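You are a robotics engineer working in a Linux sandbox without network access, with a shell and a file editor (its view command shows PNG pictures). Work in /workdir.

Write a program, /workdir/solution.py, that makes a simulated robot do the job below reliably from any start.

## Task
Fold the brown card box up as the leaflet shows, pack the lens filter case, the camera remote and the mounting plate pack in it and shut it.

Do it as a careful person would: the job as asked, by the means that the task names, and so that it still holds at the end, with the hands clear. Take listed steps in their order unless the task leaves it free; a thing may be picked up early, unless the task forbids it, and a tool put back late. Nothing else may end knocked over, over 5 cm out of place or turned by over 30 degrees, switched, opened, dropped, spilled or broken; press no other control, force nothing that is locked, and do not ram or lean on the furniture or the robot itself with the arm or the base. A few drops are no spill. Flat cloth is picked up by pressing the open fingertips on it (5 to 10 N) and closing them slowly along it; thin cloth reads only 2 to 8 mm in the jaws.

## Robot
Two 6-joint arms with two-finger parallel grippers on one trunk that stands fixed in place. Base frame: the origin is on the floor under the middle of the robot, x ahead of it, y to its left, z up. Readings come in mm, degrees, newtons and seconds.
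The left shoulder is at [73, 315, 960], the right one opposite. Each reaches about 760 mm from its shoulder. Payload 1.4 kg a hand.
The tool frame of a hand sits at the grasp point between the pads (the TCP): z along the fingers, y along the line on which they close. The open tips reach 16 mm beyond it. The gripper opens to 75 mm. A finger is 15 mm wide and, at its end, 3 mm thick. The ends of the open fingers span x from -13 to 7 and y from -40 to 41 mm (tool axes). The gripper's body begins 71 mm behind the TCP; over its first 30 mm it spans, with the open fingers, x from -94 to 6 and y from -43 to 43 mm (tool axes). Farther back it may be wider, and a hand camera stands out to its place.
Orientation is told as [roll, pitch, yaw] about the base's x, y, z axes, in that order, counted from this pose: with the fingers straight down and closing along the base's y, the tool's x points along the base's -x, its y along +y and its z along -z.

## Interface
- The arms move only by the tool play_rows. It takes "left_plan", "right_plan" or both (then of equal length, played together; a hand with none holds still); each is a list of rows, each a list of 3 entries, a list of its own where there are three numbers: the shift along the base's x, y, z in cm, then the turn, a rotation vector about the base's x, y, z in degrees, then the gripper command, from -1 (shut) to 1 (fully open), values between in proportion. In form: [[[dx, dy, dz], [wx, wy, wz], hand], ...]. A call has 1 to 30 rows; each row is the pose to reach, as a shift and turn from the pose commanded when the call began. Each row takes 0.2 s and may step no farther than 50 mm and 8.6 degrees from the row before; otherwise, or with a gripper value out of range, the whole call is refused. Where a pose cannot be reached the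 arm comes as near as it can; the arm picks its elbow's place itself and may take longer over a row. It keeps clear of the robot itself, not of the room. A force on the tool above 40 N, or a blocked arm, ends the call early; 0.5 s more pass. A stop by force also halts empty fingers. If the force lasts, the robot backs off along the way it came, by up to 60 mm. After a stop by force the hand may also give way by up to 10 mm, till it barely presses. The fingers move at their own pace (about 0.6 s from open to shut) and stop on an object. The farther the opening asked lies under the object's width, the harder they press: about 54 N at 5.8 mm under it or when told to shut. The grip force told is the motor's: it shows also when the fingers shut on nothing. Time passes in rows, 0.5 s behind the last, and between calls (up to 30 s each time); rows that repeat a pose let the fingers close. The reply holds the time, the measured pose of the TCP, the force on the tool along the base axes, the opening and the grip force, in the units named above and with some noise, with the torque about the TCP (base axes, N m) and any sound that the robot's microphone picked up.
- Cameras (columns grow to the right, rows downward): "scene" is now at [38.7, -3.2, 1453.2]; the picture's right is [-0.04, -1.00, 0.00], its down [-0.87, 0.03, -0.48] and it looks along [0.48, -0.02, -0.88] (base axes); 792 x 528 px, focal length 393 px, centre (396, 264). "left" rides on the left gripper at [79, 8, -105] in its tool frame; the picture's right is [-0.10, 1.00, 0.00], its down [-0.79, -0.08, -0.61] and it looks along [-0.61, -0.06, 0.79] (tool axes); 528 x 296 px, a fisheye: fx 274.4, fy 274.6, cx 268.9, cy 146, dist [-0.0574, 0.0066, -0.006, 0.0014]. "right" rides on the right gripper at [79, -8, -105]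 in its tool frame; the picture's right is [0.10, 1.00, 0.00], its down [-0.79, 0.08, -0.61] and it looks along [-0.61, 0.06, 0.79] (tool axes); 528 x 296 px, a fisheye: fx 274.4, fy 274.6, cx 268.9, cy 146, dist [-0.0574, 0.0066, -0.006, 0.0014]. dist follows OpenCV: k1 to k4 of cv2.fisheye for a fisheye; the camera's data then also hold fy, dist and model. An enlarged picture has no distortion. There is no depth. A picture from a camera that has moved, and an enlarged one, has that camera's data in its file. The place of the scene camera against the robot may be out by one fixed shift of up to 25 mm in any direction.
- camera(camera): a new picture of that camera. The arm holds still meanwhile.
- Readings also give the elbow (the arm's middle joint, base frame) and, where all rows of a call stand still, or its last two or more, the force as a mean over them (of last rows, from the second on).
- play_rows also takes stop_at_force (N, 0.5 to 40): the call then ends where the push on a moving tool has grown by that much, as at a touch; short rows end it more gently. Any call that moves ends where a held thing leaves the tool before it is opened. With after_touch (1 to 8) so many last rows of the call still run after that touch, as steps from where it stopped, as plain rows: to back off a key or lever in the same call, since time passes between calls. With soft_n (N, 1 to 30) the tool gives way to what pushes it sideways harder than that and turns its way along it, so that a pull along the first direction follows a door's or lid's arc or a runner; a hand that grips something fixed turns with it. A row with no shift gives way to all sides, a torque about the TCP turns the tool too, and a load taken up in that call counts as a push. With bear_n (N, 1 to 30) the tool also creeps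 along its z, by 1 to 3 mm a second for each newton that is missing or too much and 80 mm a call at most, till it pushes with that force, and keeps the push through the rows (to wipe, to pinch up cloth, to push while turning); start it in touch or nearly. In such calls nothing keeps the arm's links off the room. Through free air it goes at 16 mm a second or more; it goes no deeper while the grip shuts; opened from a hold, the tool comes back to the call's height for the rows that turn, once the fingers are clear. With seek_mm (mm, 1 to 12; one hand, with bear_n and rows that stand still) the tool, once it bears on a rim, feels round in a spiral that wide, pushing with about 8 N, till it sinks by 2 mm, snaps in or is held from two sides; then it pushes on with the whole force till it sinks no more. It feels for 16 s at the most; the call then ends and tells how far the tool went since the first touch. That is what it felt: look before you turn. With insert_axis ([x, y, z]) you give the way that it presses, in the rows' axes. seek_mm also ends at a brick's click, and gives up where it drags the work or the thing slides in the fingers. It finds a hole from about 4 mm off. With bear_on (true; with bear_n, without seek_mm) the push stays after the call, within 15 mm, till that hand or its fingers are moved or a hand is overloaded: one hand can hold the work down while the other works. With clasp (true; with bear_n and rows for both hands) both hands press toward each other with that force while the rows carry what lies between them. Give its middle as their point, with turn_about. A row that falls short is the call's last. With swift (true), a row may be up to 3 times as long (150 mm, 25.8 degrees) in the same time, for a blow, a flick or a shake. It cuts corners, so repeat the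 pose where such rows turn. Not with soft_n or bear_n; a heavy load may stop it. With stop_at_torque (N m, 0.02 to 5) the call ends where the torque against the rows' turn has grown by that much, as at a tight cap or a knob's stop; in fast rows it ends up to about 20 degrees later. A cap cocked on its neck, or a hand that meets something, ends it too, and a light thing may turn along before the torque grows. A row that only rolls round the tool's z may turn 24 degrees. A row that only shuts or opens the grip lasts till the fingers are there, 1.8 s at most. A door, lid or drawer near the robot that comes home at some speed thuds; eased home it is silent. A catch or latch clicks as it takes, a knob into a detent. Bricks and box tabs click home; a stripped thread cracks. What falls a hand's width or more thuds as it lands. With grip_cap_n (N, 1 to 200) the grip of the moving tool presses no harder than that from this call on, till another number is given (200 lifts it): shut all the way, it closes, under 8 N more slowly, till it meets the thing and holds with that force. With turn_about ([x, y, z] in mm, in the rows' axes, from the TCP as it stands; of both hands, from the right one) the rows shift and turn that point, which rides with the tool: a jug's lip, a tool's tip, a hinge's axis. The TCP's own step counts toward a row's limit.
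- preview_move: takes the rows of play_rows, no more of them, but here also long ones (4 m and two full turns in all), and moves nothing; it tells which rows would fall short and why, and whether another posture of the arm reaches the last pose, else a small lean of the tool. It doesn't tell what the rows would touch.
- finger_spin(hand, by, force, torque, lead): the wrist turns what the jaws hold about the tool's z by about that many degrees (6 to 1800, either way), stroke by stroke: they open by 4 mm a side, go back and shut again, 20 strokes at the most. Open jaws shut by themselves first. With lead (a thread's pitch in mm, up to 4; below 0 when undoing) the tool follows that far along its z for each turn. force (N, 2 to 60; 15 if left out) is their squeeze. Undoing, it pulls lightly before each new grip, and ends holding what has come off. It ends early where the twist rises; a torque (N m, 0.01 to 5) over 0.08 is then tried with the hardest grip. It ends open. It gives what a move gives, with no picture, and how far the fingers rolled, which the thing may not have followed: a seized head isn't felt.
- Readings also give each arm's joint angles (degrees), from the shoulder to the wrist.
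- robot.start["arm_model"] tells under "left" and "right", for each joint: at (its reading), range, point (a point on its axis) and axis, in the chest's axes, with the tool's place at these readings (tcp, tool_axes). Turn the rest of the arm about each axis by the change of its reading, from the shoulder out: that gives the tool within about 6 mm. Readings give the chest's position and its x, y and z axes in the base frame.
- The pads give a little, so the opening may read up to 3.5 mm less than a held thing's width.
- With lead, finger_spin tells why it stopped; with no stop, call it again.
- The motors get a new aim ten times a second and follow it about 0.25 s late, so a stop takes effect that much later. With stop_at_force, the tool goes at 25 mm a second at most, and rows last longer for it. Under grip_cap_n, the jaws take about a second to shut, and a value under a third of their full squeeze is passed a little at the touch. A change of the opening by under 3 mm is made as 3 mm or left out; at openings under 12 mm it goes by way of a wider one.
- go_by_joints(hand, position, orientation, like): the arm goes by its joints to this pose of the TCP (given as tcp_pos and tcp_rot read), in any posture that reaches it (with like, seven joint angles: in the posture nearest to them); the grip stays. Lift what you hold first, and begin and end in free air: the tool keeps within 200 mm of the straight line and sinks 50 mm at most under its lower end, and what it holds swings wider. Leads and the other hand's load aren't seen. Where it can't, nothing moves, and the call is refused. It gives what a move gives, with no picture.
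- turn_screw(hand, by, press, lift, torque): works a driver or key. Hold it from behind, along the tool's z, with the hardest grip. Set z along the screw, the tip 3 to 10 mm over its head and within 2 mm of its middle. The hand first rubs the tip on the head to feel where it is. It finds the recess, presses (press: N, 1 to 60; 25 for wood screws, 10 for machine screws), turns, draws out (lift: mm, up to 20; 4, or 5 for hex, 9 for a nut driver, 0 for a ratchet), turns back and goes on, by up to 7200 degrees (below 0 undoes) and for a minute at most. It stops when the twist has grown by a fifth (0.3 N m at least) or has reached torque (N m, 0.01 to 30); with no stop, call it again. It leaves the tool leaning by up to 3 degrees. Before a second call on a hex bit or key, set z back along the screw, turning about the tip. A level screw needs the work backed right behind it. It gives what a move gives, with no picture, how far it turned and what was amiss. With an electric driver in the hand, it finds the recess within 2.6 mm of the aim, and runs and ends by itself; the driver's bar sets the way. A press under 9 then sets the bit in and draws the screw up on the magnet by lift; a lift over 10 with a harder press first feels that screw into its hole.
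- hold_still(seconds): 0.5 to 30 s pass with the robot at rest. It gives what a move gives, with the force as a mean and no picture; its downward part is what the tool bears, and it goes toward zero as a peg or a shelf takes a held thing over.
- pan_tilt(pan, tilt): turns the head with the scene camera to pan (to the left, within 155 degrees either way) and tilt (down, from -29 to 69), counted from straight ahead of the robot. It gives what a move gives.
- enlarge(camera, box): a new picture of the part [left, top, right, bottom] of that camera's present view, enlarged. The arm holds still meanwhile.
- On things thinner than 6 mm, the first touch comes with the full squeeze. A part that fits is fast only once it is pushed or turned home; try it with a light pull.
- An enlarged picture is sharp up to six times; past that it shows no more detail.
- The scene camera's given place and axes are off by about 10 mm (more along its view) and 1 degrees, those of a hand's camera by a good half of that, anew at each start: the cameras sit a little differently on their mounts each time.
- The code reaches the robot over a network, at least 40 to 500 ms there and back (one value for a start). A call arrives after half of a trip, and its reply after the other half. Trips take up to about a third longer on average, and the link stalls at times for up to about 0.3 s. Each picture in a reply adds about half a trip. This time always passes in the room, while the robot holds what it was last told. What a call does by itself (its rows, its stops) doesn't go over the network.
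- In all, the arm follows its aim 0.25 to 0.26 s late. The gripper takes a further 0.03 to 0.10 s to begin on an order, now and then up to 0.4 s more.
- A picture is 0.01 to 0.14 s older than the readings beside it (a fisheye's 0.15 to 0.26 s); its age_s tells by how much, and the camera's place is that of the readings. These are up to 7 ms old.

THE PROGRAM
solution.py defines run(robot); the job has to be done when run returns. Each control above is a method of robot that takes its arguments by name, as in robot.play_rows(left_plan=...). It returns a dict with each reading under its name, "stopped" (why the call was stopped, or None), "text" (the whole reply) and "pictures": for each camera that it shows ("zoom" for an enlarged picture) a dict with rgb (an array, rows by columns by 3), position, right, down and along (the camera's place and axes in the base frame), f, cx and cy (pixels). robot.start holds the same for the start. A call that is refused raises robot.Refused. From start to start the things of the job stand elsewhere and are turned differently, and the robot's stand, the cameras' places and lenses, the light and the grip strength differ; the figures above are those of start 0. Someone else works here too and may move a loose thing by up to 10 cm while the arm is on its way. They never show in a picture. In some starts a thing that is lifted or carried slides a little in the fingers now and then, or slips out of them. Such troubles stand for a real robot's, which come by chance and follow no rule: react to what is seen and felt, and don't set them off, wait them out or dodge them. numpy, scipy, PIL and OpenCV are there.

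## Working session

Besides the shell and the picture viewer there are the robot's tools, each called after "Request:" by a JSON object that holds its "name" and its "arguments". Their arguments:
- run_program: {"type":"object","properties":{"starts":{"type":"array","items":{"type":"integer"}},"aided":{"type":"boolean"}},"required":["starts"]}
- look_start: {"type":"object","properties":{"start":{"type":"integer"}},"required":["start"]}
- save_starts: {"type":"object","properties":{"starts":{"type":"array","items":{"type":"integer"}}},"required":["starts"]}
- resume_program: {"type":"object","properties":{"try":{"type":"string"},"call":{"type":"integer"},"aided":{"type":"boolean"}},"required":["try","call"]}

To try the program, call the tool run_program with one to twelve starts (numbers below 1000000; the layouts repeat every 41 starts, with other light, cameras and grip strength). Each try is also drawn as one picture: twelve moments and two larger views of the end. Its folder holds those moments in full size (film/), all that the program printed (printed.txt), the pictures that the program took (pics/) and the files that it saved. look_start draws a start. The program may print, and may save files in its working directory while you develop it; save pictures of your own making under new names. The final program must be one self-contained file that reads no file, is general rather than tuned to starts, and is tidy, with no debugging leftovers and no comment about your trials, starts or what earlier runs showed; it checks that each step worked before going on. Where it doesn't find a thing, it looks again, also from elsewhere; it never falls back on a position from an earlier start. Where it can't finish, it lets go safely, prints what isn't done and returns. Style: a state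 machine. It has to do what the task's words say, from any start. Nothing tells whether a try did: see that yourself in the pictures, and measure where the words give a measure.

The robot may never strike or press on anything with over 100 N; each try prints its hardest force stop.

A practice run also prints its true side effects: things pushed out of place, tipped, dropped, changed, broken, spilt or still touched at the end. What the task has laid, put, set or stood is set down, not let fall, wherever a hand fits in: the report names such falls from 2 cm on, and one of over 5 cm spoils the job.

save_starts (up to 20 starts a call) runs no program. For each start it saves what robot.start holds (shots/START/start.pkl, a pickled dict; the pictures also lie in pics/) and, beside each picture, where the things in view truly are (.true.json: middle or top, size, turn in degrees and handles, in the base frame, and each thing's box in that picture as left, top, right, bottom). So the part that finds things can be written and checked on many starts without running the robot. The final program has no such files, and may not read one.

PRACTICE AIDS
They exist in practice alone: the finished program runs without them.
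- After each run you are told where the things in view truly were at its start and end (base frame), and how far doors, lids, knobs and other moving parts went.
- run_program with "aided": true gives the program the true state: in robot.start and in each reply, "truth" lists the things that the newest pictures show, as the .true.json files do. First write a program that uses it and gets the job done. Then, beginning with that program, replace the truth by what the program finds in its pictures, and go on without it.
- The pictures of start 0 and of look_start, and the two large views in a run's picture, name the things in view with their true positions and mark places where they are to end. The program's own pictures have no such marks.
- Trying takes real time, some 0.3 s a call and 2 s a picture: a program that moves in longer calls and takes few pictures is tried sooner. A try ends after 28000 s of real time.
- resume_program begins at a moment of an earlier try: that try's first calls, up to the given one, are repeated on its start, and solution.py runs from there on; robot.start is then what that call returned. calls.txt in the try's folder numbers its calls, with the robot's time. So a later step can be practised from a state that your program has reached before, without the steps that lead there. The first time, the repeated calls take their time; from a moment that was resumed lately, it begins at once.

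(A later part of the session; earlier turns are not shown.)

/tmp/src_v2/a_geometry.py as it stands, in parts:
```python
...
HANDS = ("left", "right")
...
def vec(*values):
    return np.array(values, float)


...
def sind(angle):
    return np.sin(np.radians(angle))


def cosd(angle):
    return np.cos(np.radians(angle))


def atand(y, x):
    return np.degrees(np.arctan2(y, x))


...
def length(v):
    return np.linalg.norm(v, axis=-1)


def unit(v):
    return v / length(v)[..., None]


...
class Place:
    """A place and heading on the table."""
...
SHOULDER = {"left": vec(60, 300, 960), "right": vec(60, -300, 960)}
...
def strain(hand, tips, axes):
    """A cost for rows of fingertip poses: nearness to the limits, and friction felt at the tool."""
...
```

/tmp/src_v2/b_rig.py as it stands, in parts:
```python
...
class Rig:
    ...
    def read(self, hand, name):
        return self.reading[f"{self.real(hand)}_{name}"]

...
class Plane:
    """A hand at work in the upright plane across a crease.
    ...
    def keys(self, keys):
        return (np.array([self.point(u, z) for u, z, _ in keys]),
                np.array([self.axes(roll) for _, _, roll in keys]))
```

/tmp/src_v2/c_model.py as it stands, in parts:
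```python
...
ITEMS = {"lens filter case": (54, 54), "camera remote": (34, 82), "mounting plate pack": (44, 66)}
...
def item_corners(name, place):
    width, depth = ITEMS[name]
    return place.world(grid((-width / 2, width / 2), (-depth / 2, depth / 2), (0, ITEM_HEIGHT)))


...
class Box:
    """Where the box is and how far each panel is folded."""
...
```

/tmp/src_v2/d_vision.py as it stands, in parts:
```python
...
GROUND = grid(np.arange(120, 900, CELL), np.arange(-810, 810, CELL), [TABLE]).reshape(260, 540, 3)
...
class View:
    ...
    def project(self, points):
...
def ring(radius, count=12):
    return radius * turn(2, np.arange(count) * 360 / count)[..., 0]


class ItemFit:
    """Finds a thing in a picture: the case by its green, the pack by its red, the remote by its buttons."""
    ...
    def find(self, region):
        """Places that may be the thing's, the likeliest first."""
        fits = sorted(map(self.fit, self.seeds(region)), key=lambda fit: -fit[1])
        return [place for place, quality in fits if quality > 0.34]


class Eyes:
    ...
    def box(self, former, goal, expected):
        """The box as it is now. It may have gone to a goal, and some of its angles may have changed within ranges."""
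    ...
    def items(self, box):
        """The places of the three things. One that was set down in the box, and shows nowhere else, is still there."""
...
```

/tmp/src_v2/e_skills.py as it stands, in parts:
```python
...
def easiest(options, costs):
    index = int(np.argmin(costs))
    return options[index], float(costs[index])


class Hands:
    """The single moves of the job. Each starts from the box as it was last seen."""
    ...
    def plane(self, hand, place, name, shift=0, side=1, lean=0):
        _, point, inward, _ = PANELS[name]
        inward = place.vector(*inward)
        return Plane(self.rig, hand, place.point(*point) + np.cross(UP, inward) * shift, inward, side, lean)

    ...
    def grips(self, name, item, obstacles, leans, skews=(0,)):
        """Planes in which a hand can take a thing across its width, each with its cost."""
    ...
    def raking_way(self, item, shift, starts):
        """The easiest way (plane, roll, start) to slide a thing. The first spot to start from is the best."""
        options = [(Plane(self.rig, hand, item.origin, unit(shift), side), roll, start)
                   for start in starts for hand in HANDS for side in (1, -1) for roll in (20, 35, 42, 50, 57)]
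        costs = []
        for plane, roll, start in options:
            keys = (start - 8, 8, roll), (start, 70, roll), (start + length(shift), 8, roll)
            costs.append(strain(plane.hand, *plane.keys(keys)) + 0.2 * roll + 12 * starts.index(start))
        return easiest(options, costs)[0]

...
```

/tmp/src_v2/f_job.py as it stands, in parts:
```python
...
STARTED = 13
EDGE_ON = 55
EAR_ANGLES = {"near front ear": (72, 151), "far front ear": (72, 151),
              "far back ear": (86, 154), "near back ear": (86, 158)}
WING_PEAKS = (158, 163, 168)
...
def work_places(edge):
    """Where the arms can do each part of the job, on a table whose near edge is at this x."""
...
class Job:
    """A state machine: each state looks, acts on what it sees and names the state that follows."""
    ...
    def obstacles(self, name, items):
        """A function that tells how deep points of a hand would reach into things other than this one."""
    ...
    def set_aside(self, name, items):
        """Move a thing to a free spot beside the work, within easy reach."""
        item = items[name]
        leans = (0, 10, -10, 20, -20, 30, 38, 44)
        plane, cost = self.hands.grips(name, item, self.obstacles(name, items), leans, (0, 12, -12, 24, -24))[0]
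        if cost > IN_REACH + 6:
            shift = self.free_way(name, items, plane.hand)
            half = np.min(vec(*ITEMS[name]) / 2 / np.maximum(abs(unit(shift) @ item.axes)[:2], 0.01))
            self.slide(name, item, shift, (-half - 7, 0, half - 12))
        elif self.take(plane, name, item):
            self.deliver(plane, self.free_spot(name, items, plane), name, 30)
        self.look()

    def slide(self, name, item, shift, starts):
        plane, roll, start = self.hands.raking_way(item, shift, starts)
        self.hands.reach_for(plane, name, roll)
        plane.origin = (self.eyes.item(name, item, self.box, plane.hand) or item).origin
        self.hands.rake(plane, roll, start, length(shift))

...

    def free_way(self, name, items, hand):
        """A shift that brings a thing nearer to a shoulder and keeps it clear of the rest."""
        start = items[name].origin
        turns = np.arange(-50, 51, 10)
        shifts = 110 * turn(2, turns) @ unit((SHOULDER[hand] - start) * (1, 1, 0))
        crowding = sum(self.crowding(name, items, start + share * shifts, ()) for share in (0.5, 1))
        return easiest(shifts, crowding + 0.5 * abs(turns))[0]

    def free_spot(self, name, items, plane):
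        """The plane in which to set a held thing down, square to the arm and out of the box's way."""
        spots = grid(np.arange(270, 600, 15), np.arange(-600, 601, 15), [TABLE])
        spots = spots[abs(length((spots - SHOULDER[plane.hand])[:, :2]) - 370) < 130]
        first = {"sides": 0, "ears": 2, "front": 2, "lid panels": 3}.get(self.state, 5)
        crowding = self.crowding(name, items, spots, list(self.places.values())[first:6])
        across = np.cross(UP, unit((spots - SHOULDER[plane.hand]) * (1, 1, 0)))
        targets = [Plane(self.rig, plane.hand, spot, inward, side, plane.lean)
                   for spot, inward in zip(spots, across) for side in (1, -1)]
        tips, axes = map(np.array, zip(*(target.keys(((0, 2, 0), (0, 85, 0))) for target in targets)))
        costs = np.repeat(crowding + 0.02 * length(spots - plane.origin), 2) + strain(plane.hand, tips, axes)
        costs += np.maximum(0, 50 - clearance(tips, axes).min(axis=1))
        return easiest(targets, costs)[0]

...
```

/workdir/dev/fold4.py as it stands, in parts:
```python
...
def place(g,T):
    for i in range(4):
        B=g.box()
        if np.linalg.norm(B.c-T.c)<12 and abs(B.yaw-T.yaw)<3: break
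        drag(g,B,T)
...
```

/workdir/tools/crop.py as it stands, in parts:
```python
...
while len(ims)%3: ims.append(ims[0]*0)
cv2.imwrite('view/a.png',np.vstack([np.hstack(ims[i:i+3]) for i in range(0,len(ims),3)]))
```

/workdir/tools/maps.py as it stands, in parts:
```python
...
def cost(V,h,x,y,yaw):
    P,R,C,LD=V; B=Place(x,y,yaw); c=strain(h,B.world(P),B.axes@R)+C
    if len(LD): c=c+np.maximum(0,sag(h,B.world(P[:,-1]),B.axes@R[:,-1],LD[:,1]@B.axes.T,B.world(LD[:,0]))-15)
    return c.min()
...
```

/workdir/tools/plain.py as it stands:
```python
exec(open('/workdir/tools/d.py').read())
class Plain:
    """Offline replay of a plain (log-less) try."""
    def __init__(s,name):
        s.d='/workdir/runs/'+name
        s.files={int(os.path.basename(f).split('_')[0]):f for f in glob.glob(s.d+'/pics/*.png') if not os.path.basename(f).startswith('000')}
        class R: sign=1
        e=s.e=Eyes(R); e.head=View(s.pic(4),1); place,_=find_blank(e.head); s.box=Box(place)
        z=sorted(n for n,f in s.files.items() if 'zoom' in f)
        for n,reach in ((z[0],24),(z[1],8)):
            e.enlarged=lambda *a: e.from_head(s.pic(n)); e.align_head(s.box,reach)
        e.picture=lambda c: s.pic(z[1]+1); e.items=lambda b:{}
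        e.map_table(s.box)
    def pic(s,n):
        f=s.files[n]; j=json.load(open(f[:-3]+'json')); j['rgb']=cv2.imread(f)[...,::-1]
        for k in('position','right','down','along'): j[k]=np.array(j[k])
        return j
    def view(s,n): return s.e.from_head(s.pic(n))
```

View /workdir/runs/104_start129/film.png

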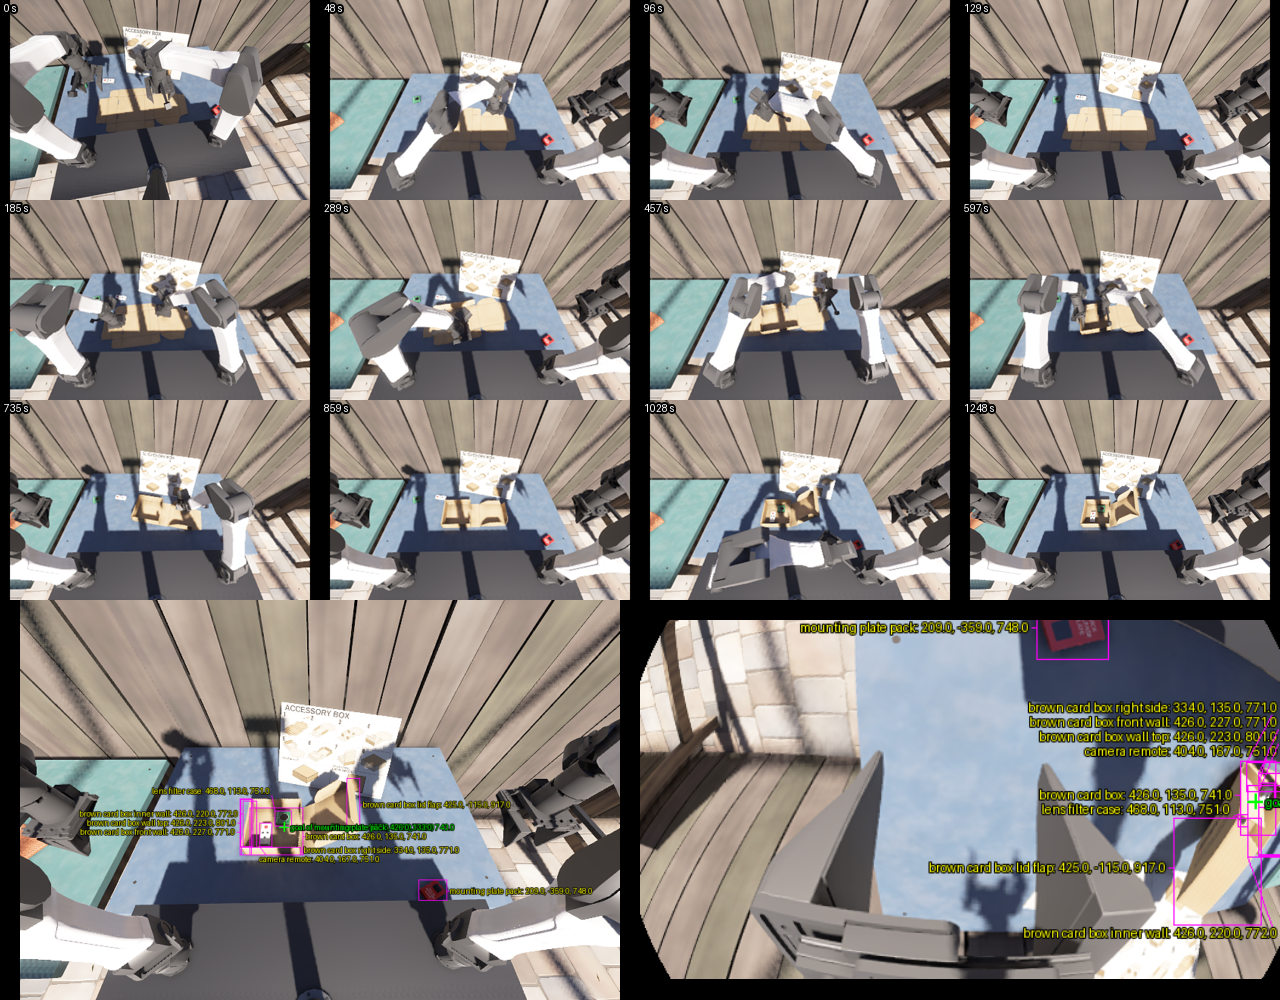

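```bash
cd /workdir && sed -n 120,137p src/a_geometry.py; sed -n '/^class Plane/,$p' src/b_rig.py | sed -n '14,70p'; cat > /tmp/t.py <<'E'
exec(open('/workdir/tools/d.py').read())
class R: pass
h=Hands(R); item=Place(209,-359,27-90); name='mounting plate pack'
for yaw in (27,117):
  item=Place(209,-359,yaw)
  print(yaw,[(p.hand,p.side,p.lean,round(c)) for p,c in h.grips(name,item,lambda p:np.zeros(p.shape[:-1]),(0,10,-10,20,-20,30,38,44),(0,12,-12,24,-24))[:3]])
for d in range(0,360,30):
    best=[]
    for hand in HANDS:
      for side in (1,-1):
        for lean in (0,15,-15,30,-30):
          for roll in (-35,-20,0,20,35,50):
            p=Plane(R,hand,item.origin,vec(cosd(d),sind(d),0),side,lean)
            best.append((round(float(strain(hand,*p.keys(((-8,8,roll),(0,70,roll),(80,8,roll)))))),hand,side,lean,roll))
    print(d,sorted(best)[:2],sorted(b for b in best if b[3]==0 and b[4]>=20)[0])
E
python3 /tmp/t.py; grep -ho 'edge [0-9.]*' runs/09[49]_*/log.txt runs/10[01]_*/log.txt | cut -d' ' -f2 | sort -n | head -12 | tr '\n' ' '
```

```text
        return (length(self.origin - other.origin) < distance
                and abs(wrap(self.yaw - other.yaw)) < angle)


# ---------------------------------------------------------------------------------------------
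# Arm model
# ---------------------------------------------------------------------------------------------

SHOULDER = {"left": vec(60, 300, 960), "right": vec(60, -300, 960)}
WRIST_TO_TOOL = vec(44, 0, 166.3)
TIP = vec(0, 0, 16)
HAND_BODY = np.vstack([grid((6, -94), (-43, 43), [-87]), grid([100], (-25, 25), [-115])])
HAND_BALLS = np.array([(78, 0, -147), (-33, 0, -77)]), vec(36, 84)
PLATFORM = vec(-300, -425, 822), vec(150, 425, 853)
WRIST_LIMITS = vec(88, 88, 118)
JOINT_STIFFNESS = vec(80, 80, 80, 10, 10, 10)
JOINT_FRICTION = vec(0.5, 0.9, 0.7, 0.12, 0.1, 0.05)


    def point(self, u, z):
        return self.origin + self.inward * u + UP * z

    def axes(self, roll):
        camera = self.along * self.side
        body = (UP * cosd(roll) + self.inward * sind(roll)) * cosd(self.lean) + camera * sind(self.lean)
        return frame(-body, camera)

    def pose(self, u, z, roll, width, finger=0, push=(0, 0), at=None):
        """The fingertips' middle, or a point that lies `finger` inward of it, at (u, z)."""
        axes = self.axes(roll + self.level)
        tip = self.point(u, z) + self.bias - finger * self.side * axes[:, 1]
        force = self.inward * push[0] + UP * push[1]
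        return aim(self.hand, tip, axes, width, force, self.point(*((u, z) if at is None else at)))

    def span(self, inner, outer, push=(0, 0), at=None):
        """The two fingertips at the given points."""
        gap = inner - outer
        return self.pose(*(inner + outer) / 2, -atand(gap[1], gap[0]), length(gap), push=push, at=at)

    def straddle(self, u, z, roll, width, push=(0, 0)):
        """The outer fingertip at (u, z)."""
        return self.span(vec(u, z) + width * vec(cosd(roll), -sind(roll)), vec(u, z), push)

    def where(self, finger=0):
        tip = self.rig.tip(self.hand) + finger * self.side * self.rig.axes(self.hand)[:, 1] - self.origin
        return vec(tip @ self.inward, tip[2])

    def roll(self):
        return np.degrees(np.arcsin(-self.side * self.rig.axes(self.hand)[2, 1]))

    def width(self):
        return self.rig.width(self.hand)

    def pressure_centre(self):
        """How far inward of the fingertips' middle the table's reaction acts."""
        return -1000 * (self.rig.torque(self.hand) @ self.along) / max(self.rig.force(self.hand)[2], 3)

    def go(self, *poses, **options):
        return self.rig.move(**{self.hand: poses}, **options)

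    def arrive(self, above, ready, times=1):
        """Travel to one pose, go on to the next and take out the droop there."""
        self.rig.travel(self.hand, above)
        self.go(ready, rest=1, grip_cap_n=200)
        self.bias = self.bias + self.rig.settle(self.hand, ready, times)

    def keys(self, keys):
        return (np.array([self.point(u, z) for u, z, _ in keys]),
                np.array([self.axes(roll) for _, _, roll in keys]))
27 [('right', 1, -20, 21), ('right', 1, -20, 30), ('right', 1, -10, 34)]
117 [('right', 1, -20, 12), ('right', 1, -20, 14), ('right', 1, -10, 15)]
0 [(11, 'right', -1, -15, 50), (12, 'right', -1, 0, 50)] (12, 'right', -1, 0, 50)
30 [(9, 'right', 1, -15, 35), (9, 'right', 1, 15, 50)] (10, 'right', 1, 0, 35)
60 [(8, 'right', 1, -30, 20), (8, 'right', 1, -30, 35)] (41, 'right', 1, 0, 50)
90 [(8, 'right', 1, -30, -20), (8, 'right', 1, -30, 0)] (99, 'right', 1, 0, 20)
120 [(13, 'right', 1, -30, -35), (51, 'right', 1, -30, -20)] (349, 'right', 1, 0, 20)
150 [(218, 'right', 1, -30, -35), (250, 'right', 1, -15, -35)] (407, 'left', 1, 0, 50)
180 [(349, 'right', -1, -30, -35), (350, 'right', 1, -30, -35)] (478, 'right', -1, 0, 35)
210 [(205, 'right', -1, -30, -35), (226, 'right', -1, -30, 35)] (387, 'right', -1, 0, 35)
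240 [(13, 'right', -1, -30, -35), (38, 'right', -1, -30, -20)] (193, 'right', -1, 0, 35)
270 [(8, 'right', -1, -30, -35), (8, 'right', -1, -30, -20)] (69, 'right', -1, 0, 50)
300 [(8, 'right', -1, -30, 0), (8, 'right', -1, -30, 20)] (13, 'right', -1, 0, 35)
330 [(8, 'right', -1, -30, 35), (9, 'right', -1, -15, 35)] (10, 'right', -1, 0, 35)
165.0 165.0 177.0 177.0 186.0 186.0 189.0 189.0 189.0 192.0 192.0 195.0 
```

```bash
cd /workdir && cat > /tmp/r3.py <<'E'
exec(open('/workdir/tools/plain.py').read())
r=Plain('104_start129'); e=r.e; print('edge',e.table_edge, r.box.place.x,r.box.place.y,r.box.place.yaw)
name='mounting plate pack'; box=Box(Place(426,135,0),dict(near=90,far=90,front=90,top=85,inner=95,back=34,lid=10))
region = np.uint8((GROUND[..., 0] > e.table_edge) & (abs(GROUND[..., 1]) < 680))
ims=[]
for n in (684,695,696,711,725):
    if n not in r.files: print(n,'missing'); continue
    v=r.view(n); P=ItemFit(v,name,box).find(region); print(n,r.files[n][-9:],[(round(p.x),round(p.y),round(p.yaw)) for p in P])
    im=np.ascontiguousarray(r.pic(n)['rgb'][...,::-1])
    for p in P: cv2.polylines(im,[cv2.convexHull(np.int32(v.project(item_corners(name,p))))],True,(0,255,0),1)
    ims.append(cv2.resize(im,(528,352)))
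for n in (688,700): ims.append(cv2.resize(r.pic(n)['rgb'][...,::-1],(528,352)))
ims=[ims[i] for i in (0,1,2,3,-2,-1)]
cv2.imwrite('view/a.png',np.vstack([np.hstack(ims[:3]),np.hstack(ims[3:6])]))
E
python3 /tmp/r3.py; ls runs/104_start129/pics/6[89]*.png runs/104_start129/pics/7[01]*.png | sed 's/.*\///' | tr '\n' ' '
```

```text
edge 183.0 333.0 147.0 -3.0
684 _zoom.png []
695 scene.png [(206, -336, 25)]
696 _zoom.png [(205, -335, 26)]
711 missing
725 missing
682_zoom.png 683_zoom.png 684_zoom.png 685_zoom.png 688_right.png 691_zoom.png 692_zoom.png 693_zoom.png 694_zoom.png 695_scene.png 696_zoom.png 700_left.png 707_zoom.png 708_zoom.png 709_zoom.png 710_zoom.png 714_left.png 
```

View /workdir/view/a.png

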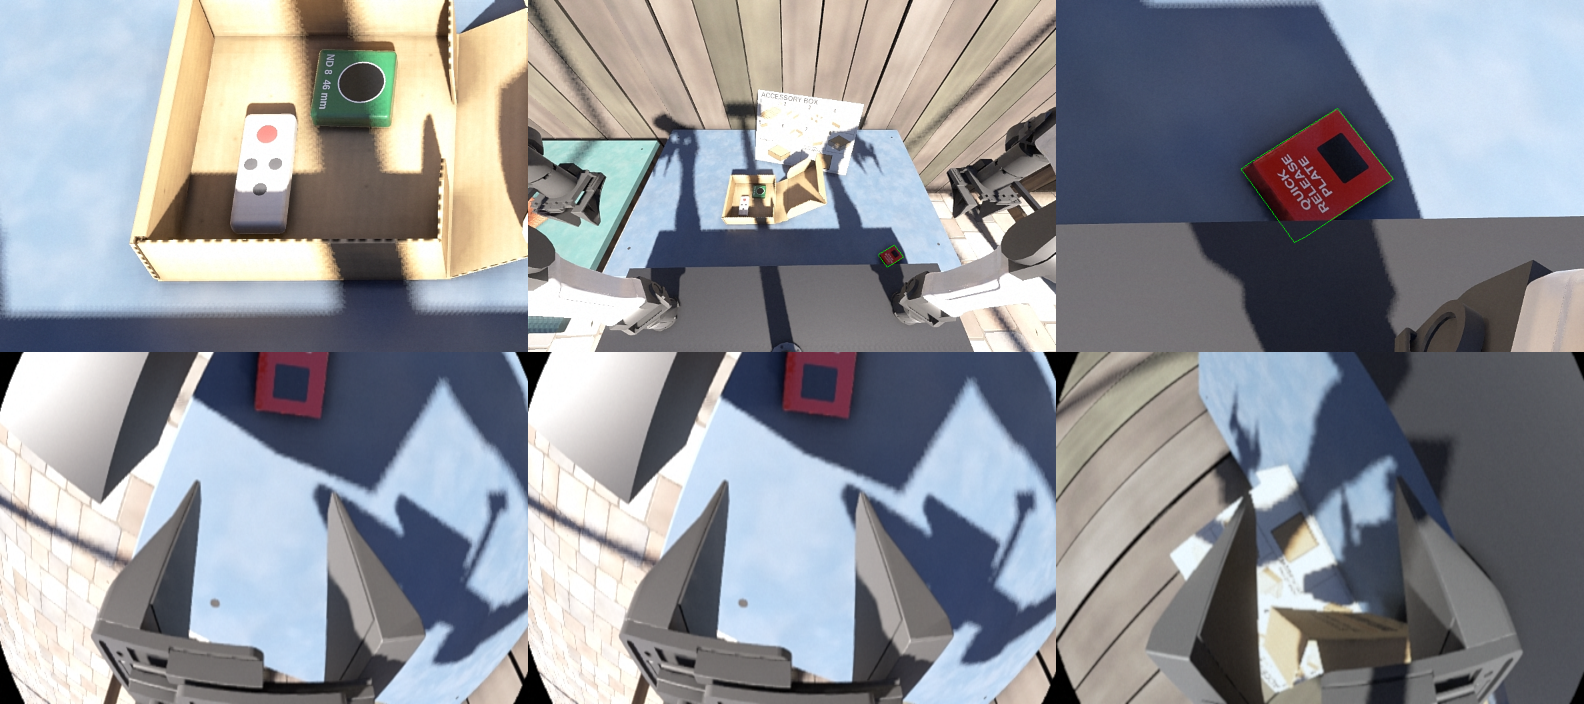

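```bash
cd /workdir && python3 - <<'E'
def edit(p,pairs):
    s=open(p).read()
    for a,b in pairs:
        assert s.count(a)==1,a; s=s.replace(a,b)
    open(p,'w').write(s)
s=open('src/f_job.py').read()
old=s[s.index('    def free_way('):s.index('    def free_spot(')]
new='''    def free_way(self, name, items):
        """A shift that a hand can make, that brings a thing toward easy reach and keeps it clear of the rest."""
        item = items[name]
        shifts = ring(110, 36)
        ends = item.origin + shifts
        radii = np.min([length((ends - shoulder)[:, :2]) for shoulder in SHOULDER.values()], axis=0)
        awkward = 0.7 * abs(radii - EASY_REACH) + np.maximum(0, 320 - ends[:, 0])
        crowding = sum(self.crowding(name, items, item.origin + share * shifts, ()) for share in (0.5, 1))
        efforts = [self.hands.raking_way(item, shift, (0,))[1] for shift in shifts]
        return easiest(shifts, awkward + crowding + 2 * np.array(efforts))[0]

'''
edit('src/f_job.py',[(old,new),("self.free_way(name, items, plane.hand)","self.free_way(name, items)"),
 ("plane, roll, start = self.hands.raking_way(item, shift, starts)","(plane, roll, start), _ = self.hands.raking_way(item, shift, starts)"),
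 ("[:, :2]) - 370) < 130]","[:, :2]) - EASY_REACH) < 130]"),("EDGE_ON = 55\n","EDGE_ON = 55\nEASY_REACH = 370\n")])
edit('src/e_skills.py',[('''to slide a thing. The first spot to start from is the best."""''','''to slide a thing, and its cost. The first start is the best."""'''),
 ("12 * starts.index(start))\n        return easiest(options, costs)[0]","12 * starts.index(start))\n        return easiest(options, costs)")])
E
cat > /tmp/t.py <<'E'
import os; os.environ['OMP_NUM_THREADS']='1'
exec(open('/workdir/tools/plain.py').read())
r=Plain('104_start129'); e=r.e
j=Job.__new__(Job); j.rig=e.rig; j.eyes=e; j.hands=Hands(e.rig); j.state='pack'; j.places=work_places(183)
j.box=Box(Place(426,135,0),dict(near=90,far=90,front=90,top=85,inner=95,back=34,lid=10))
name='mounting plate pack'; leans=(0,10,-10,20,-20,30,38,44)
def grip(item): return j.hands.grips(name,item,j.obstacles(name,{name:item}),leans,(0,12,-12,24,-24))[0][1]
for x in (185,205,230,660,720):
  row=[]
  for y in (-520,-440,-350,-250,-100,60,300,450):
    worst=max(((grip(Place(x,y,yaw)),yaw) for yaw in (0,30,60,90,120,150)))
    if worst[0]<=38: row.append('%4d ok%-16s'%(y,'')); continue
    item=Place(x,y,worst[1]); shift=j.free_way(name,{name:item}); half=np.min(vec(*ITEMS[name])/2/np.maximum(abs(unit(shift)@item.axes)[:2],.01))
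    (p,roll,st),c=j.hands.raking_way(item,shift,(-half-7,0,half-12)); end=item.origin+shift
    row.append('%4d %4.0f %s r%d s%3.0f c%2.0f g%2.0f'%(y,atand(shift[1],shift[0]),p.hand[0],roll,st,c,grip(Place(*end[:2],item.yaw))))
  print(x,' |'.join(row))
E
time python3 /tmp/t.py
```

```text
185 -520 ok                 |-440  -50 r r35 s 11 c50 g 9 |-350   20 r r50 s  0 c35 g 8 |-250   20 r r50 s  0 c36 g10 |-100   50 l r57 s  0 c38 g11 |  60  -30 r r50 s  0 c39 g17 | 300   20 l r50 s  0 c36 g 8 | 450   10 l r42 s  0 c36 g 9
205 -520 ok                 |-440 ok                 |-350   20 r r42 s  0 c30 g 8 |-250    0 r r42 s  0 c33 g 8 |-100   50 l r50 s  0 c32 g29 |  60  -40 r r57 s-36 c27 g27 | 300   30 l r35 s  0 c30 g 8 | 450 ok                
230 -520 ok                 |-440 ok                 |-350 ok                 |-250 ok                 |-100 ok                 |  60 ok                 | 300 ok                 | 450 ok                
660 -520  160 r r50 s-29 c21 g23 |-440  170 r r42 s-29 c19 g15 |-350  180 r r42 s-29 c18 g19 |-250 -140 r r57 s-36 c24 g24 |-100 -130 r r57 s-30 c28 g46 |  60  130 l r57 s-30 c26 g37 | 300  140 l r57 s-36 c26 g27 | 450 -150 l r50 s-32 c21 g27
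720 -520  170 r r57 s-30 c32 g43 |-440  170 r r57 s-29 c25 g25 |-350 -170 r r57 s-29 c23 g25 |-250 -150 r r57 s-32 c26 g40 |-100 -150 r r57 s-29 c27 g51 |  60  150 l r57 s  0 c36 g49 | 300 -160 l r57 s-30 c24 g38 | 450 -160 l r57 s-30 c25 g25
real	0m21.914s
user	0m21.818s
sys	0m0.076s
```

```bash
cd /workdir && cat src/[a-z]_*.py > solution.py && python3 -m py_compile solution.py && awk 'length>120' solution.py | wc -l; python3 -m pyflakes solution.py 2>&1 | head -5; cp solution.py /tmp/final_v3.py
```

```text
0
python3.13: No module named pyflakes
```

Request:
{"name": "run_program", "arguments": {"starts": [129,138,139,140,141,142,143,144,145,146,147,148]}}

```text
start 129: the program ran to its end; ended at 1224 s after 810 calls; force stops 1, the hardest at 40 N; side effects: none; picture: runs/105_start129/film.png
truly, at the start (base frame, mm): brown card box middle [336.0, 125.0, 741.0], turned 177.0 degrees; lens filter case middle [558.0, 462.0, 748.0], turned -160.0 degrees; brown card box inside top [336.0, 124.0, 743.0], turned 177.0 degrees; camera remote middle [575.0, 281.0, 748.0], turned -9.0 degrees; mounting plate pack middle [239.0, -440.0, 748.0], turned 27.0 degrees; brown card box wall top middle [344.0, 279.0, 741.0], turned to -0.0 degrees (shut 90.0, open 0.0); brown card box front wall middle [342.0, 246.0, 741.0], turned to -0.0 degrees (shut 90.0, open 0.0); brown card box inner wall middle [345.0, 312.0, 741.0], turned to -0.0 degrees (shut 90.0, open 0.0); brown card box right lid wing middle [213.0, -110.0, 741.0], turned to 0.0 degrees (shut 90.0, open 0.0); brown card box lid middle [324.0, -112.0, 741.0], turned to 0.0 degrees (shut 90.0, open 0.0); brown card box back wall middle [330.0, 4.0, 741.0], turned to -0.0 degrees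 (shut 90.0, open 0.0); brown card box right back ear middle [209.0, 14.0, 741.0], turned to 0.0 degrees (shut 90.0, open 0.0); brown card box left front ear middle [463.0, 236.0, 741.0], turned to -0.0 degrees (shut 90.0, open 0.0); brown card box right front ear middle [221.0, 249.0, 741.0], turned to -0.0 degrees (shut 90.0, open 0.0); brown card box lid flap middle [318.0, -223.0, 741.0], turned to 0.0 degrees (shut 90.0, open 0.0); brown card box left lid wing middle [433.0, -121.0, 741.0], turned to 0.0 degrees (shut 90.0, open 0.0)
truly, at the end (base frame, mm): brown card box middle [423.0, 134.0, 741.0], turned -179.0 degrees; camera remote middle [398.0, 165.0, 751.0], turned -89.0 degrees; brown card box wall top middle [421.0, 222.0, 801.0], turned to 85.0 degrees (shut 90.0, open 0.0); brown card box front wall middle [421.0, 226.0, 771.0], turned to 89.5 degrees (shut 90.0, open 0.0); brown card box inner wall middle [421.0, 219.0, 772.0], turned to 94.3 degrees (shut 90.0, open 0.0); brown card box lid flap middle [421.0, 214.0, 776.0], turned to 88.1 degrees (shut 90.0, open 0.0); brown card box left front ear middle [483.0, 224.0, 771.0], turned to 89.6 degrees (shut 90.0, open 0.0); brown card box right side middle [331.0, 132.0, 771.0], turned to 89.8 degrees (shut 90.0, open 0.0); brown card box right lid wing middle [337.0, 129.0, 778.0], turned to 93.2 degrees (shut 90.0, open 0.0); brown card box lid middle [423.0, 127.0, 801.0], turned to 91.7 degrees (shut 90.0, open 0.0)
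truly, parts that move: brown card box wall top turns from 90 (shut) to 0 (open) degrees: -0 at the start, -0.3 to 89.1 on the way, 85 at the end; brown card box front wall turns from 90 (shut) to 0 (open) degrees: -0 at the start, -0.2 to 90.5 on the way, 89.5 at the end; brown card box inner wall turns from 90 (shut) to 0 (open) degrees: -0 at the start, -0.2 to 121.6 on the way, 94.3 at the end; brown card box right lid wing turns from 90 (shut) to 0 (open) degrees: 0 at the start, 0 to 157.8 on the way, 93.2 at the end; brown card box lid turns from 90 (shut) to 0 (open) degrees: 0 at the start, -1.2 to 92.2 on the way, 91.7 at the end; brown card box back wall turns from 90 (shut) to 0 (open) degrees: -0 at the start, -1 to 90.4 on the way, 88 at the end; brown card box right back ear turns from 90 (shut) to 0 (open) degrees: 0 at the start, -10.1 to 158.9 on the way, 91.2 at the end; brown card box left front ear turns from 90 (shut) to 0 (open) degrees: -0 at the start, -22.7 to 151.2 on the way, 89.6 at the end
The box is folded, packed and shut.

start 138: the program ran to its end; ended at 1115 s after 791 calls; force stops 0; side effects: none; picture: runs/105_start138/film.png
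truly, at the start (base frame, mm): brown card box middle [357.0, 23.0, 741.0], turned -165.0 degrees; lens filter case middle [436.0, 271.0, 748.0], turned 69.0 degrees; brown card box inside top [358.0, 21.0, 743.0], turned -165.0 degrees; camera remote middle [612.0, 343.0, 748.0], turned 163.0 degrees; mounting plate pack middle [316.0, -389.0, 748.0], turned -71.0 degrees; brown card box wall top middle [318.0, 172.0, 741.0], turned to -0.0 degrees (shut 90.0, open 0.0); brown card box front wall middle [327.0, 140.0, 741.0], turned to -0.0 degrees (shut 90.0, open 0.0); brown card box inner wall middle [310.0, 204.0, 741.0], turned to -0.0 degrees (shut 90.0, open 0.0); brown card box right back ear middle [269.0, -121.0, 741.0], turned to 0.0 degrees (shut 90.0, open 0.0); brown card box back wall middle [387.0, -94.0, 741.0], turned to -0.0 degrees (shut 90.0, open 0.0); brown card box left front ear middle [445.0, 167.0, 741.0], turned to -0.0 degrees (shut 90.0, open 0.0); brown card box right side middle [240.0, -7.0, 741.0], turned to -0.0 degrees (shut 90.0, open 0.0); brown card box right lid wing middle [311.0, -238.0, 741.0], turned to 0.0 degrees (shut 90.0, open 0.0); brown card box lid middle [417.0, -207.0, 741.0], turned to 0.0 degrees (shut 90.0, open 0.0); brown card box right front ear middle [210.0, 107.0, 741.0], turned to -0.0 degrees (shut 90.0, open 0.0); brown card box left side middle [474.0, 53.0, 741.0], turned to 0.0 degrees (shut 90.0, open 0.0)
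truly, at the end (base frame, mm): brown card box middle [410.0, 137.0, 741.0], turned -180.0 degrees; lens filter case middle [450.0, 119.0, 751.0], turned -2.0 degrees; brown card box inside top [410.0, 135.0, 743.0], turned -180.0 degrees; camera remote middle [384.0, 170.0, 751.0], turned -91.0 degrees; brown card box right front ear middle [348.0, 225.0, 771.0], turned to 89.6 degrees (shut 90.0, open 0.0); brown card box wall top middle [410.0, 225.0, 801.0], turned to 84.1 degrees (shut 90.0, open 0.0); brown card box front wall middle [410.0, 229.0, 771.0], turned to 89.6 degrees (shut 90.0, open 0.0); brown card box inner wall middle [410.0, 221.0, 772.0], turned to 95.1 degrees (shut 90.0, open 0.0); brown card box lid flap middle [410.0, 217.0, 777.0], turned to 88.2 degrees (shut 90.0, open 0.0); brown card box right side middle [319.0, 136.0, 771.0], turned to 89.5 degrees (shut 90.0, open 0.0); brown card box right lid wing middle [324.0, 133.0, 778.0], turned to 92.4 degrees (shut 90.0, open 0.0); brown card box lid middle [410.0, 130.0, 801.0], turned to 91.5 degrees (shut 90.0, open 0.0)
truly, parts that move: brown card box wall top turns from 90 (shut) to 0 (open) degrees: -0 at the start, -0.7 to 87.5 on the way, 84.1 at the end; brown card box front wall turns from 90 (shut) to 0 (open) degrees: -0 at the start, -0.2 to 90.5 on the way, 89.6 at the end; brown card box inner wall turns from 90 (shut) to 0 (open) degrees: -0 at the start, -0 to 121 on the way, 95.1 at the end; brown card box right back ear turns from 90 (shut) to 0 (open) degrees: 0 at the start, -10.4 to 157.9 on the way, 90.4 at the end; brown card box back wall turns from 90 (shut) to 0 (open) degrees: -0 at the start, -1.4 to 90.4 on the way, 87.9 at the end; brown card box left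 front ear turns from 90 (shut) to 0 (open) degrees: -0 at the start, -20.6 to 150.4 on the way, 89.6 at the end; brown card box right side turns from 90 (shut) to 0 (open) degrees: -0 at the start, -0 to 141.1 on the way, 89.5 at the end; brown card box right lid wing turns from 90 (shut) to 0 (open) degrees: 0 at the start, 0 to 156.7 on the way, 92.4 at the end
The box is folded, packed and shut.

start 139: the program ran to its end; ended at 919 s after 669 calls; force stops 0; side effects: none; picture: runs/105_start139/film.png
truly, at the start (base frame, mm): brown card box middle [405.0, 115.0, 741.0], turned -180.0 degrees; lens filter case middle [372.0, 472.0, 748.0], turned -149.0 degrees; brown card box inside top [405.0, 113.0, 743.0], turned -180.0 degrees; camera remote middle [606.0, 312.0, 748.0], turned 58.0 degrees; mounting plate pack middle [352.0, -335.0, 748.0], turned 123.0 degrees; brown card box right back ear middle [284.0, -3.0, 741.0], turned to 0.0 degrees (shut 90.0, open 0.0); brown card box right lid wing middle [295.0, -127.0, 741.0], turned to 0.0 degrees (shut 90.0, open 0.0); brown card box back wall middle [405.0, -7.0, 741.0], turned to -0.0 degrees (shut 90.0, open 0.0); brown card box right side middle [284.0, 115.0, 741.0], turned to -0.0 degrees (shut 90.0, open 0.0); brown card box lid middle [405.0, -123.0, 741.0], turned to 0.0 degrees (shut 90.0, open 0.0); brown card box right front ear middle [284.0, 232.0, 741.0], turned to -0.0 degrees (shut 90.0, open 0.0); brown card box inner wall middle [405.0, 301.0, 741.0], turned to -0.0 degrees (shut 90.0, open 0.0); brown card box wall top middle [405.0, 269.0, 741.0], turned to -0.0 degrees (shut 90.0, open 0.0); brown card box front wall middle [405.0, 236.0, 741.0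], turned to -0.0 degrees (shut 90.0, open 0.0); brown card box lid flap middle [405.0, -234.0, 741.0], turned to 0.0 degrees (shut 90.0, open 0.0); brown card box left back ear middle [526.0, -3.0, 741.0], turned to 0.0 degrees (shut 90.0, open 0.0)
truly, at the end (base frame, mm): brown card box middle [445.0, 131.0, 741.0], turned 179.0 degrees; lens filter case middle [486.0, 109.0, 751.0], turned 177.0 degrees; camera remote middle [427.0, 161.0, 751.0], turned 89.0 degrees; brown card box wall top middle [446.0, 219.0, 801.0], turned to 83.4 degrees (shut 90.0, open 0.0); brown card box front wall middle [446.0, 222.0, 771.0], turned to 89.6 degrees (shut 90.0, open 0.0); brown card box inner wall middle [446.0, 215.0, 772.0], turned to 95.9 degrees (shut 90.0, open 0.0); brown card box lid flap middle [446.0, 211.0, 776.0], turned to 88.0 degrees (shut 90.0, open 0.0); brown card box right side middle [353.0, 132.0, 771.0], turned to 89.5 degrees (shut 90.0, open 0.0); brown card box right lid wing middle [359.0, 129.0, 778.0], turned to 92.6 degrees (shut 90.0, open 0.0); brown card box lid middle [445.0, 123.0, 801.0], turned to 91.8 degrees (shut 90.0, open 0.0)
truly, parts that move: brown card box right back ear turns from 90 (shut) to 0 (open) degrees: 0 at the start, -6.7 to 158.1 on the way, 90 at the end; brown card box right lid wing turns from 90 (shut) to 0 (open) degrees: 0 at the start, 0 to 157.3 on the way, 92.6 at the end; brown card box back wall turns from 90 (shut) to 0 (open) degrees: -0 at the start, -0.7 to 90.4 on the way, 87.9 at the end; brown card box right side turns from 90 (shut) to 0 (open) degrees: -0 at the start, -0 to 139.2 on the way, 89.5 at the end; brown card box lid turns from 90 (shut) to 0 (open) degrees: 0 at the start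, -1.2 to 92.1 on the way, 91.8 at the end; brown card box right front ear turns from 90 (shut) to 0 (open) degrees: -0 at the start, -7.7 to 150.4 on the way, 89.6 at the end; brown card box inner wall turns from 90 (shut) to 0 (open) degrees: -0 at the start, -0.3 to 120.9 on the way, 95.9 at the end; brown card box wall top turns from 90 (shut) to 0 (open) degrees: -0 at the start, -0 to 88 on the way, 83.4 at the end
The box is folded, packed and shut.

start 140: the program ran to its end; ended at 1179 s after 808 calls; force stops 0; side effects: none; picture: runs/105_start140/film.png
truly, at the start (base frame, mm): brown card box middle [449.0, -8.0, 741.0], turned 163.0 degrees; lens filter case middle [376.0, 298.0, 748.0], turned 138.0 degrees; brown card box inside top [448.0, -9.0, 743.0], turned 163.0 degrees; camera remote middle [462.0, 287.0, 748.0], turned 23.0 degrees; mounting plate pack middle [471.0, -529.0, 748.0], turned 85.0 degrees; brown card box right back ear middle [298.0, -84.0, 741.0], turned to 0.0 degrees (shut 90.0, open 0.0); brown card box back wall middle [413.0, -123.0, 741.0], turned to -0.0 degrees (shut 90.0, open 0.0); brown card box right lid wing middle [272.0, -205.0, 741.0], turned to 0.0 degrees (shut 90.0, open 0.0); brown card box right side middle [333.0, 28.0, 741.0], turned to -0.0 degrees (shut 90.0, open 0.0); brown card box right front ear middle [368.0, 141.0, 741.0], turned to -0.0 degrees (shut 90.0, open 0.0); brown card box lid middle [378.0, -234.0, 741.0], turned to -0.0 degrees (shut 90.0, open 0.0); brown card box left back ear middle [530.0, -156.0, 741.0], turned to 0.0 degrees (shut 90.0, open 0.0); brown card box front wall middle [485.0, 108.0, 741.0], turned to -0.0 degrees (shut 90.0, open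 0.0); brown card box wall top middle [495.0, 140.0, 741.0], turned to -0.0 degrees (shut 90.0, open 0.0); brown card box inner wall middle [505.0, 170.0, 741.0], turned to -0.0 degrees (shut 90.0, open 0.0); brown card box left lid wing middle [482.0, -271.0, 741.0], turned to 0.0 degrees (shut 90.0, open 0.0)
truly, at the end (base frame, mm): brown card box middle [426.0, 126.0, 741.0], turned 178.0 degrees; lens filter case middle [466.0, 103.0, 751.0], turned 177.0 degrees; brown card box wall top middle [429.0, 214.0, 801.0], turned to 84.9 degrees (shut 90.0, open 0.0); brown card box front wall middle [429.0, 218.0, 771.0], turned to 89.5 degrees (shut 90.0, open 0.0); brown card box inner wall middle [429.0, 211.0, 772.0], turned to 94.4 degrees (shut 90.0, open 0.0); brown card box lid flap middle [429.0, 206.0, 777.0], turned to 88.2 degrees (shut 90.0, open 0.0); brown card box right lid wing middle [340.0, 125.0, 778.0], turned to 92.0 degrees (shut 90.0, open 0.0); brown card box right side middle [335.0, 129.0, 771.0], turned to 90.1 degrees (shut 90.0, open 0.0); brown card box lid middle [426.0, 119.0, 801.0], turned to 91.6 degrees (shut 90.0, open 0.0)
truly, parts that move: brown card box right back ear turns from 90 (shut) to 0 (open) degrees: 0 at the start, -5.8 to 156.5 on the way, 89.9 at the end; brown card box back wall turns from 90 (shut) to 0 (open) degrees: -0 at the start, -0.6 to 90.4 on the way, 87.9 at the end; brown card box right lid wing turns from 90 (shut) to 0 (open) degrees: 0 at the start, 0 to 156 on the way, 92 at the end; brown card box right side turns from 90 (shut) to 0 (open) degrees: -0 at the start, -0 to 138.5 on the way, 90.1 at the end; brown card box right front ear turns from 90 (shut) to 0 (open) degrees: -0 at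 the start, -5.6 to 150.3 on the way, 89.6 at the end; brown card box lid turns from 90 (shut) to 0 (open) degrees: -0 at the start, -1.2 to 91.8 on the way, 91.6 at the end; brown card box left back ear turns from 90 (shut) to 0 (open) degrees: 0 at the start, -23.5 to 151.6 on the way, 89.5 at the end; brown card box front wall turns from 90 (shut) to 0 (open) degrees: -0 at the start, -0.2 to 90.7 on the way, 89.5 at the end
The box is folded, packed and shut.

start 141: the program ran to its end; ended at 931 s after 676 calls; force stops 0; side effects: none; picture: runs/105_start141/film.png
truly, at the start (base frame, mm): brown card box middle [487.0, 263.0, 741.0], turned 147.0 degrees; lens filter case middle [419.0, 542.0, 748.0], turned 72.0 degrees; brown card box inside top [486.0, 261.0, 743.0], turned 147.0 degrees; camera remote middle [732.0, 446.0, 748.0], turned -5.0 degrees; mounting plate pack middle [561.0, -412.0, 748.0], turned -55.0 degrees; brown card box lid flap middle [297.0, -30.0, 741.0], turned to 0.0 degrees (shut 90.0, open 0.0); brown card box right back ear middle [321.0, 230.0, 741.0], turned to 0.0 degrees (shut 90.0, open 0.0); brown card box right side middle [385.0, 329.0, 741.0], turned to 0.0 degrees (shut 90.0, open 0.0); brown card box lid middle [358.0, 64.0, 741.0], turned to -0.0 degrees (shut 90.0, open 0.0); brown card box right lid wing middle [263.0, 120.0, 741.0], turned to 0.0 degrees (shut 90.0, open 0.0); brown card box left lid wing middle [448.0, 0.0, 741.0], turned to 0.0 degrees (shut 90.0, open 0.0); brown card box back wall middle [421.0, 161.0, 741.0], turned to -0.0 degrees (shut 90.0, open 0.0); brown card box right front ear middle [449.0, 427.0, 741.0], turned to -0.0 degrees (shut 90.0, open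 0.0); brown card box front wall middle [553.0, 364.0, 741.0], turned to -0.0 degrees (shut 90.0, open 0.0); brown card box left back ear middle [524.0, 98.0, 741.0], turned to 0.0 degrees (shut 90.0, open 0.0); brown card box wall top middle [571.0, 392.0, 741.0], turned to -0.0 degrees (shut 90.0, open 0.0)
truly, at the end (base frame, mm): brown card box middle [430.0, 142.0, 741.0], turned 180.0 degrees; camera remote middle [405.0, 176.0, 751.0], turned -90.0 degrees; brown card box wall top middle [430.0, 231.0, 801.0], turned to 84.3 degrees (shut 90.0, open 0.0); brown card box front wall middle [430.0, 234.0, 771.0], turned to 89.6 degrees (shut 90.0, open 0.0); brown card box inner wall middle [430.0, 227.0, 772.0], turned to 95.0 degrees (shut 90.0, open 0.0); brown card box lid flap middle [430.0, 223.0, 777.0], turned to 88.1 degrees (shut 90.0, open 0.0); brown card box right side middle [338.0, 143.0, 771.0], turned to 89.5 degrees (shut 90.0, open 0.0); brown card box right lid wing middle [344.0, 139.0, 778.0], turned to 92.5 degrees (shut 90.0, open 0.0); brown card box lid middle [430.0, 135.0, 801.0], turned to 91.7 degrees (shut 90.0, open 0.0)
truly, parts that move: brown card box lid flap turns from 90 (shut) to 0 (open) degrees: 0 at the start, 0 to 136.7 on the way, 88.1 at the end; brown card box right back ear turns from 90 (shut) to 0 (open) degrees: 0 at the start, -6.1 to 156 on the way, 90 at the end; brown card box right side turns from 90 (shut) to 0 (open) degrees: 0 at the start, 0 to 138.7 on the way, 89.5 at the end; brown card box lid turns from 90 (shut) to 0 (open) degrees: -0 at the start, -1.2 to 92.1 on the way, 91.7 at the end; brown card box right lid wing turns from 90 (shut) to 0 (open) degrees: 0 at the start, 0 to 157.1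 on the way, 92.5 at the end; brown card box left lid wing turns from 90 (shut) to 0 (open) degrees: 0 at the start, 0 to 156.1 on the way, 92.3 at the end; brown card box back wall turns from 90 (shut) to 0 (open) degrees: -0 at the start, -0.7 to 90.4 on the way, 87.9 at the end; brown card box right front ear turns from 90 (shut) to 0 (open) degrees: -0 at the start, -5.9 to 150.4 on the way, 89.6 at the end
The box is folded, packed and shut.

start 142: the program ran to its end; ended at 964 s after 727 calls; force stops 1, the hardest at 40 N; side effects: none; picture: runs/105_start142/film.png
truly, at the start (base frame, mm): brown card box middle [342.0, 105.0, 741.0], turned 162.0 degrees; lens filter case middle [288.0, 404.0, 748.0], turned 125.0 degrees; brown card box inside top [341.0, 103.0, 743.0], turned 162.0 degrees; camera remote middle [473.0, 435.0, 748.0], turned 129.0 degrees; mounting plate pack middle [377.0, -308.0, 748.0], turned -119.0 degrees; brown card box back wall middle [305.0, -11.0, 741.0], turned to -0.0 degrees (shut 90.0, open 0.0); brown card box lid middle [270.0, -121.0, 741.0], turned to 0.0 degrees (shut 90.0, open 0.0); brown card box right back ear middle [191.0, 29.0, 741.0], turned to 0.0 degrees (shut 90.0, open 0.0); brown card box right lid wing middle [164.0, -92.0, 741.0], turned to 0.0 degrees (shut 90.0, open 0.0); brown card box left back ear middle [421.0, -44.0, 741.0], turned to 0.0 degrees (shut 90.0, open 0.0); brown card box left lid wing middle [374.0, -158.0, 741.0], turned to 0.0 degrees (shut 90.0, open 0.0); brown card box right front ear middle [262.0, 253.0, 741.0], turned to -0.0 degrees (shut 90.0, open 0.0); brown card box front wall middle [379.0, 220.0, 741.0], turned to -0.0 degrees (shut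 90.0, open 0.0); brown card box wall top middle [389.0, 252.0, 741.0], turned to -0.0 degrees (shut 90.0, open 0.0); brown card box lid flap middle [236.0, -227.0, 741.0], turned to 0.0 degrees (shut 90.0, open 0.0); brown card box inner wall middle [399.0, 282.0, 741.0], turned to -0.0 degrees (shut 90.0, open 0.0)
truly, at the end (base frame, mm): brown card box middle [445.0, 136.0, 741.0], turned 178.0 degrees; camera remote middle [422.0, 168.0, 751.0], turned 88.0 degrees; brown card box wall top middle [448.0, 224.0, 801.0], turned to 83.1 degrees (shut 90.0, open 0.0); brown card box front wall middle [449.0, 227.0, 771.0], turned to 89.6 degrees (shut 90.0, open 0.0); brown card box inner wall middle [448.0, 220.0, 772.0], turned to 96.1 degrees (shut 90.0, open 0.0); brown card box lid flap middle [448.0, 216.0, 776.0], turned to 87.9 degrees (shut 90.0, open 0.0); brown card box right side middle [353.0, 139.0, 771.0], turned to 89.5 degrees (shut 90.0, open 0.0); brown card box right lid wing middle [359.0, 136.0, 778.0], turned to 92.2 degrees (shut 90.0, open 0.0); brown card box lid middle [445.0, 128.0, 801.0], turned to 91.9 degrees (shut 90.0, open 0.0)
truly, parts that move: brown card box back wall turns from 90 (shut) to 0 (open) degrees: -0 at the start, -0.7 to 90.4 on the way, 87.9 at the end; brown card box lid turns from 90 (shut) to 0 (open) degrees: 0 at the start, -1.2 to 92.2 on the way, 91.9 at the end; brown card box right back ear turns from 90 (shut) to 0 (open) degrees: 0 at the start, -6.8 to 156.3 on the way, 89.7 at the end; brown card box right lid wing turns from 90 (shut) to 0 (open) degrees: 0 at the start, 0 to 156.5 on the way, 92.2 at the end; brown card box left back ear turns from 90 (shut) to 0 (open) degrees: 0 at the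 start, -22 to 152.4 on the way, 89.5 at the end; brown card box left lid wing turns from 90 (shut) to 0 (open) degrees: 0 at the start, 0 to 155.6 on the way, 92 at the end; brown card box right front ear turns from 90 (shut) to 0 (open) degrees: -0 at the start, -6.6 to 150.5 on the way, 89.6 at the end; brown card box front wall turns from 90 (shut) to 0 (open) degrees: -0 at the start, -0.2 to 90.8 on the way, 89.6 at the end
The box is folded, packed and shut.

start 143: the program ran to its end; ended at 1021 s after 687 calls; force stops 0; side effects: none; picture: runs/105_start143/film.png
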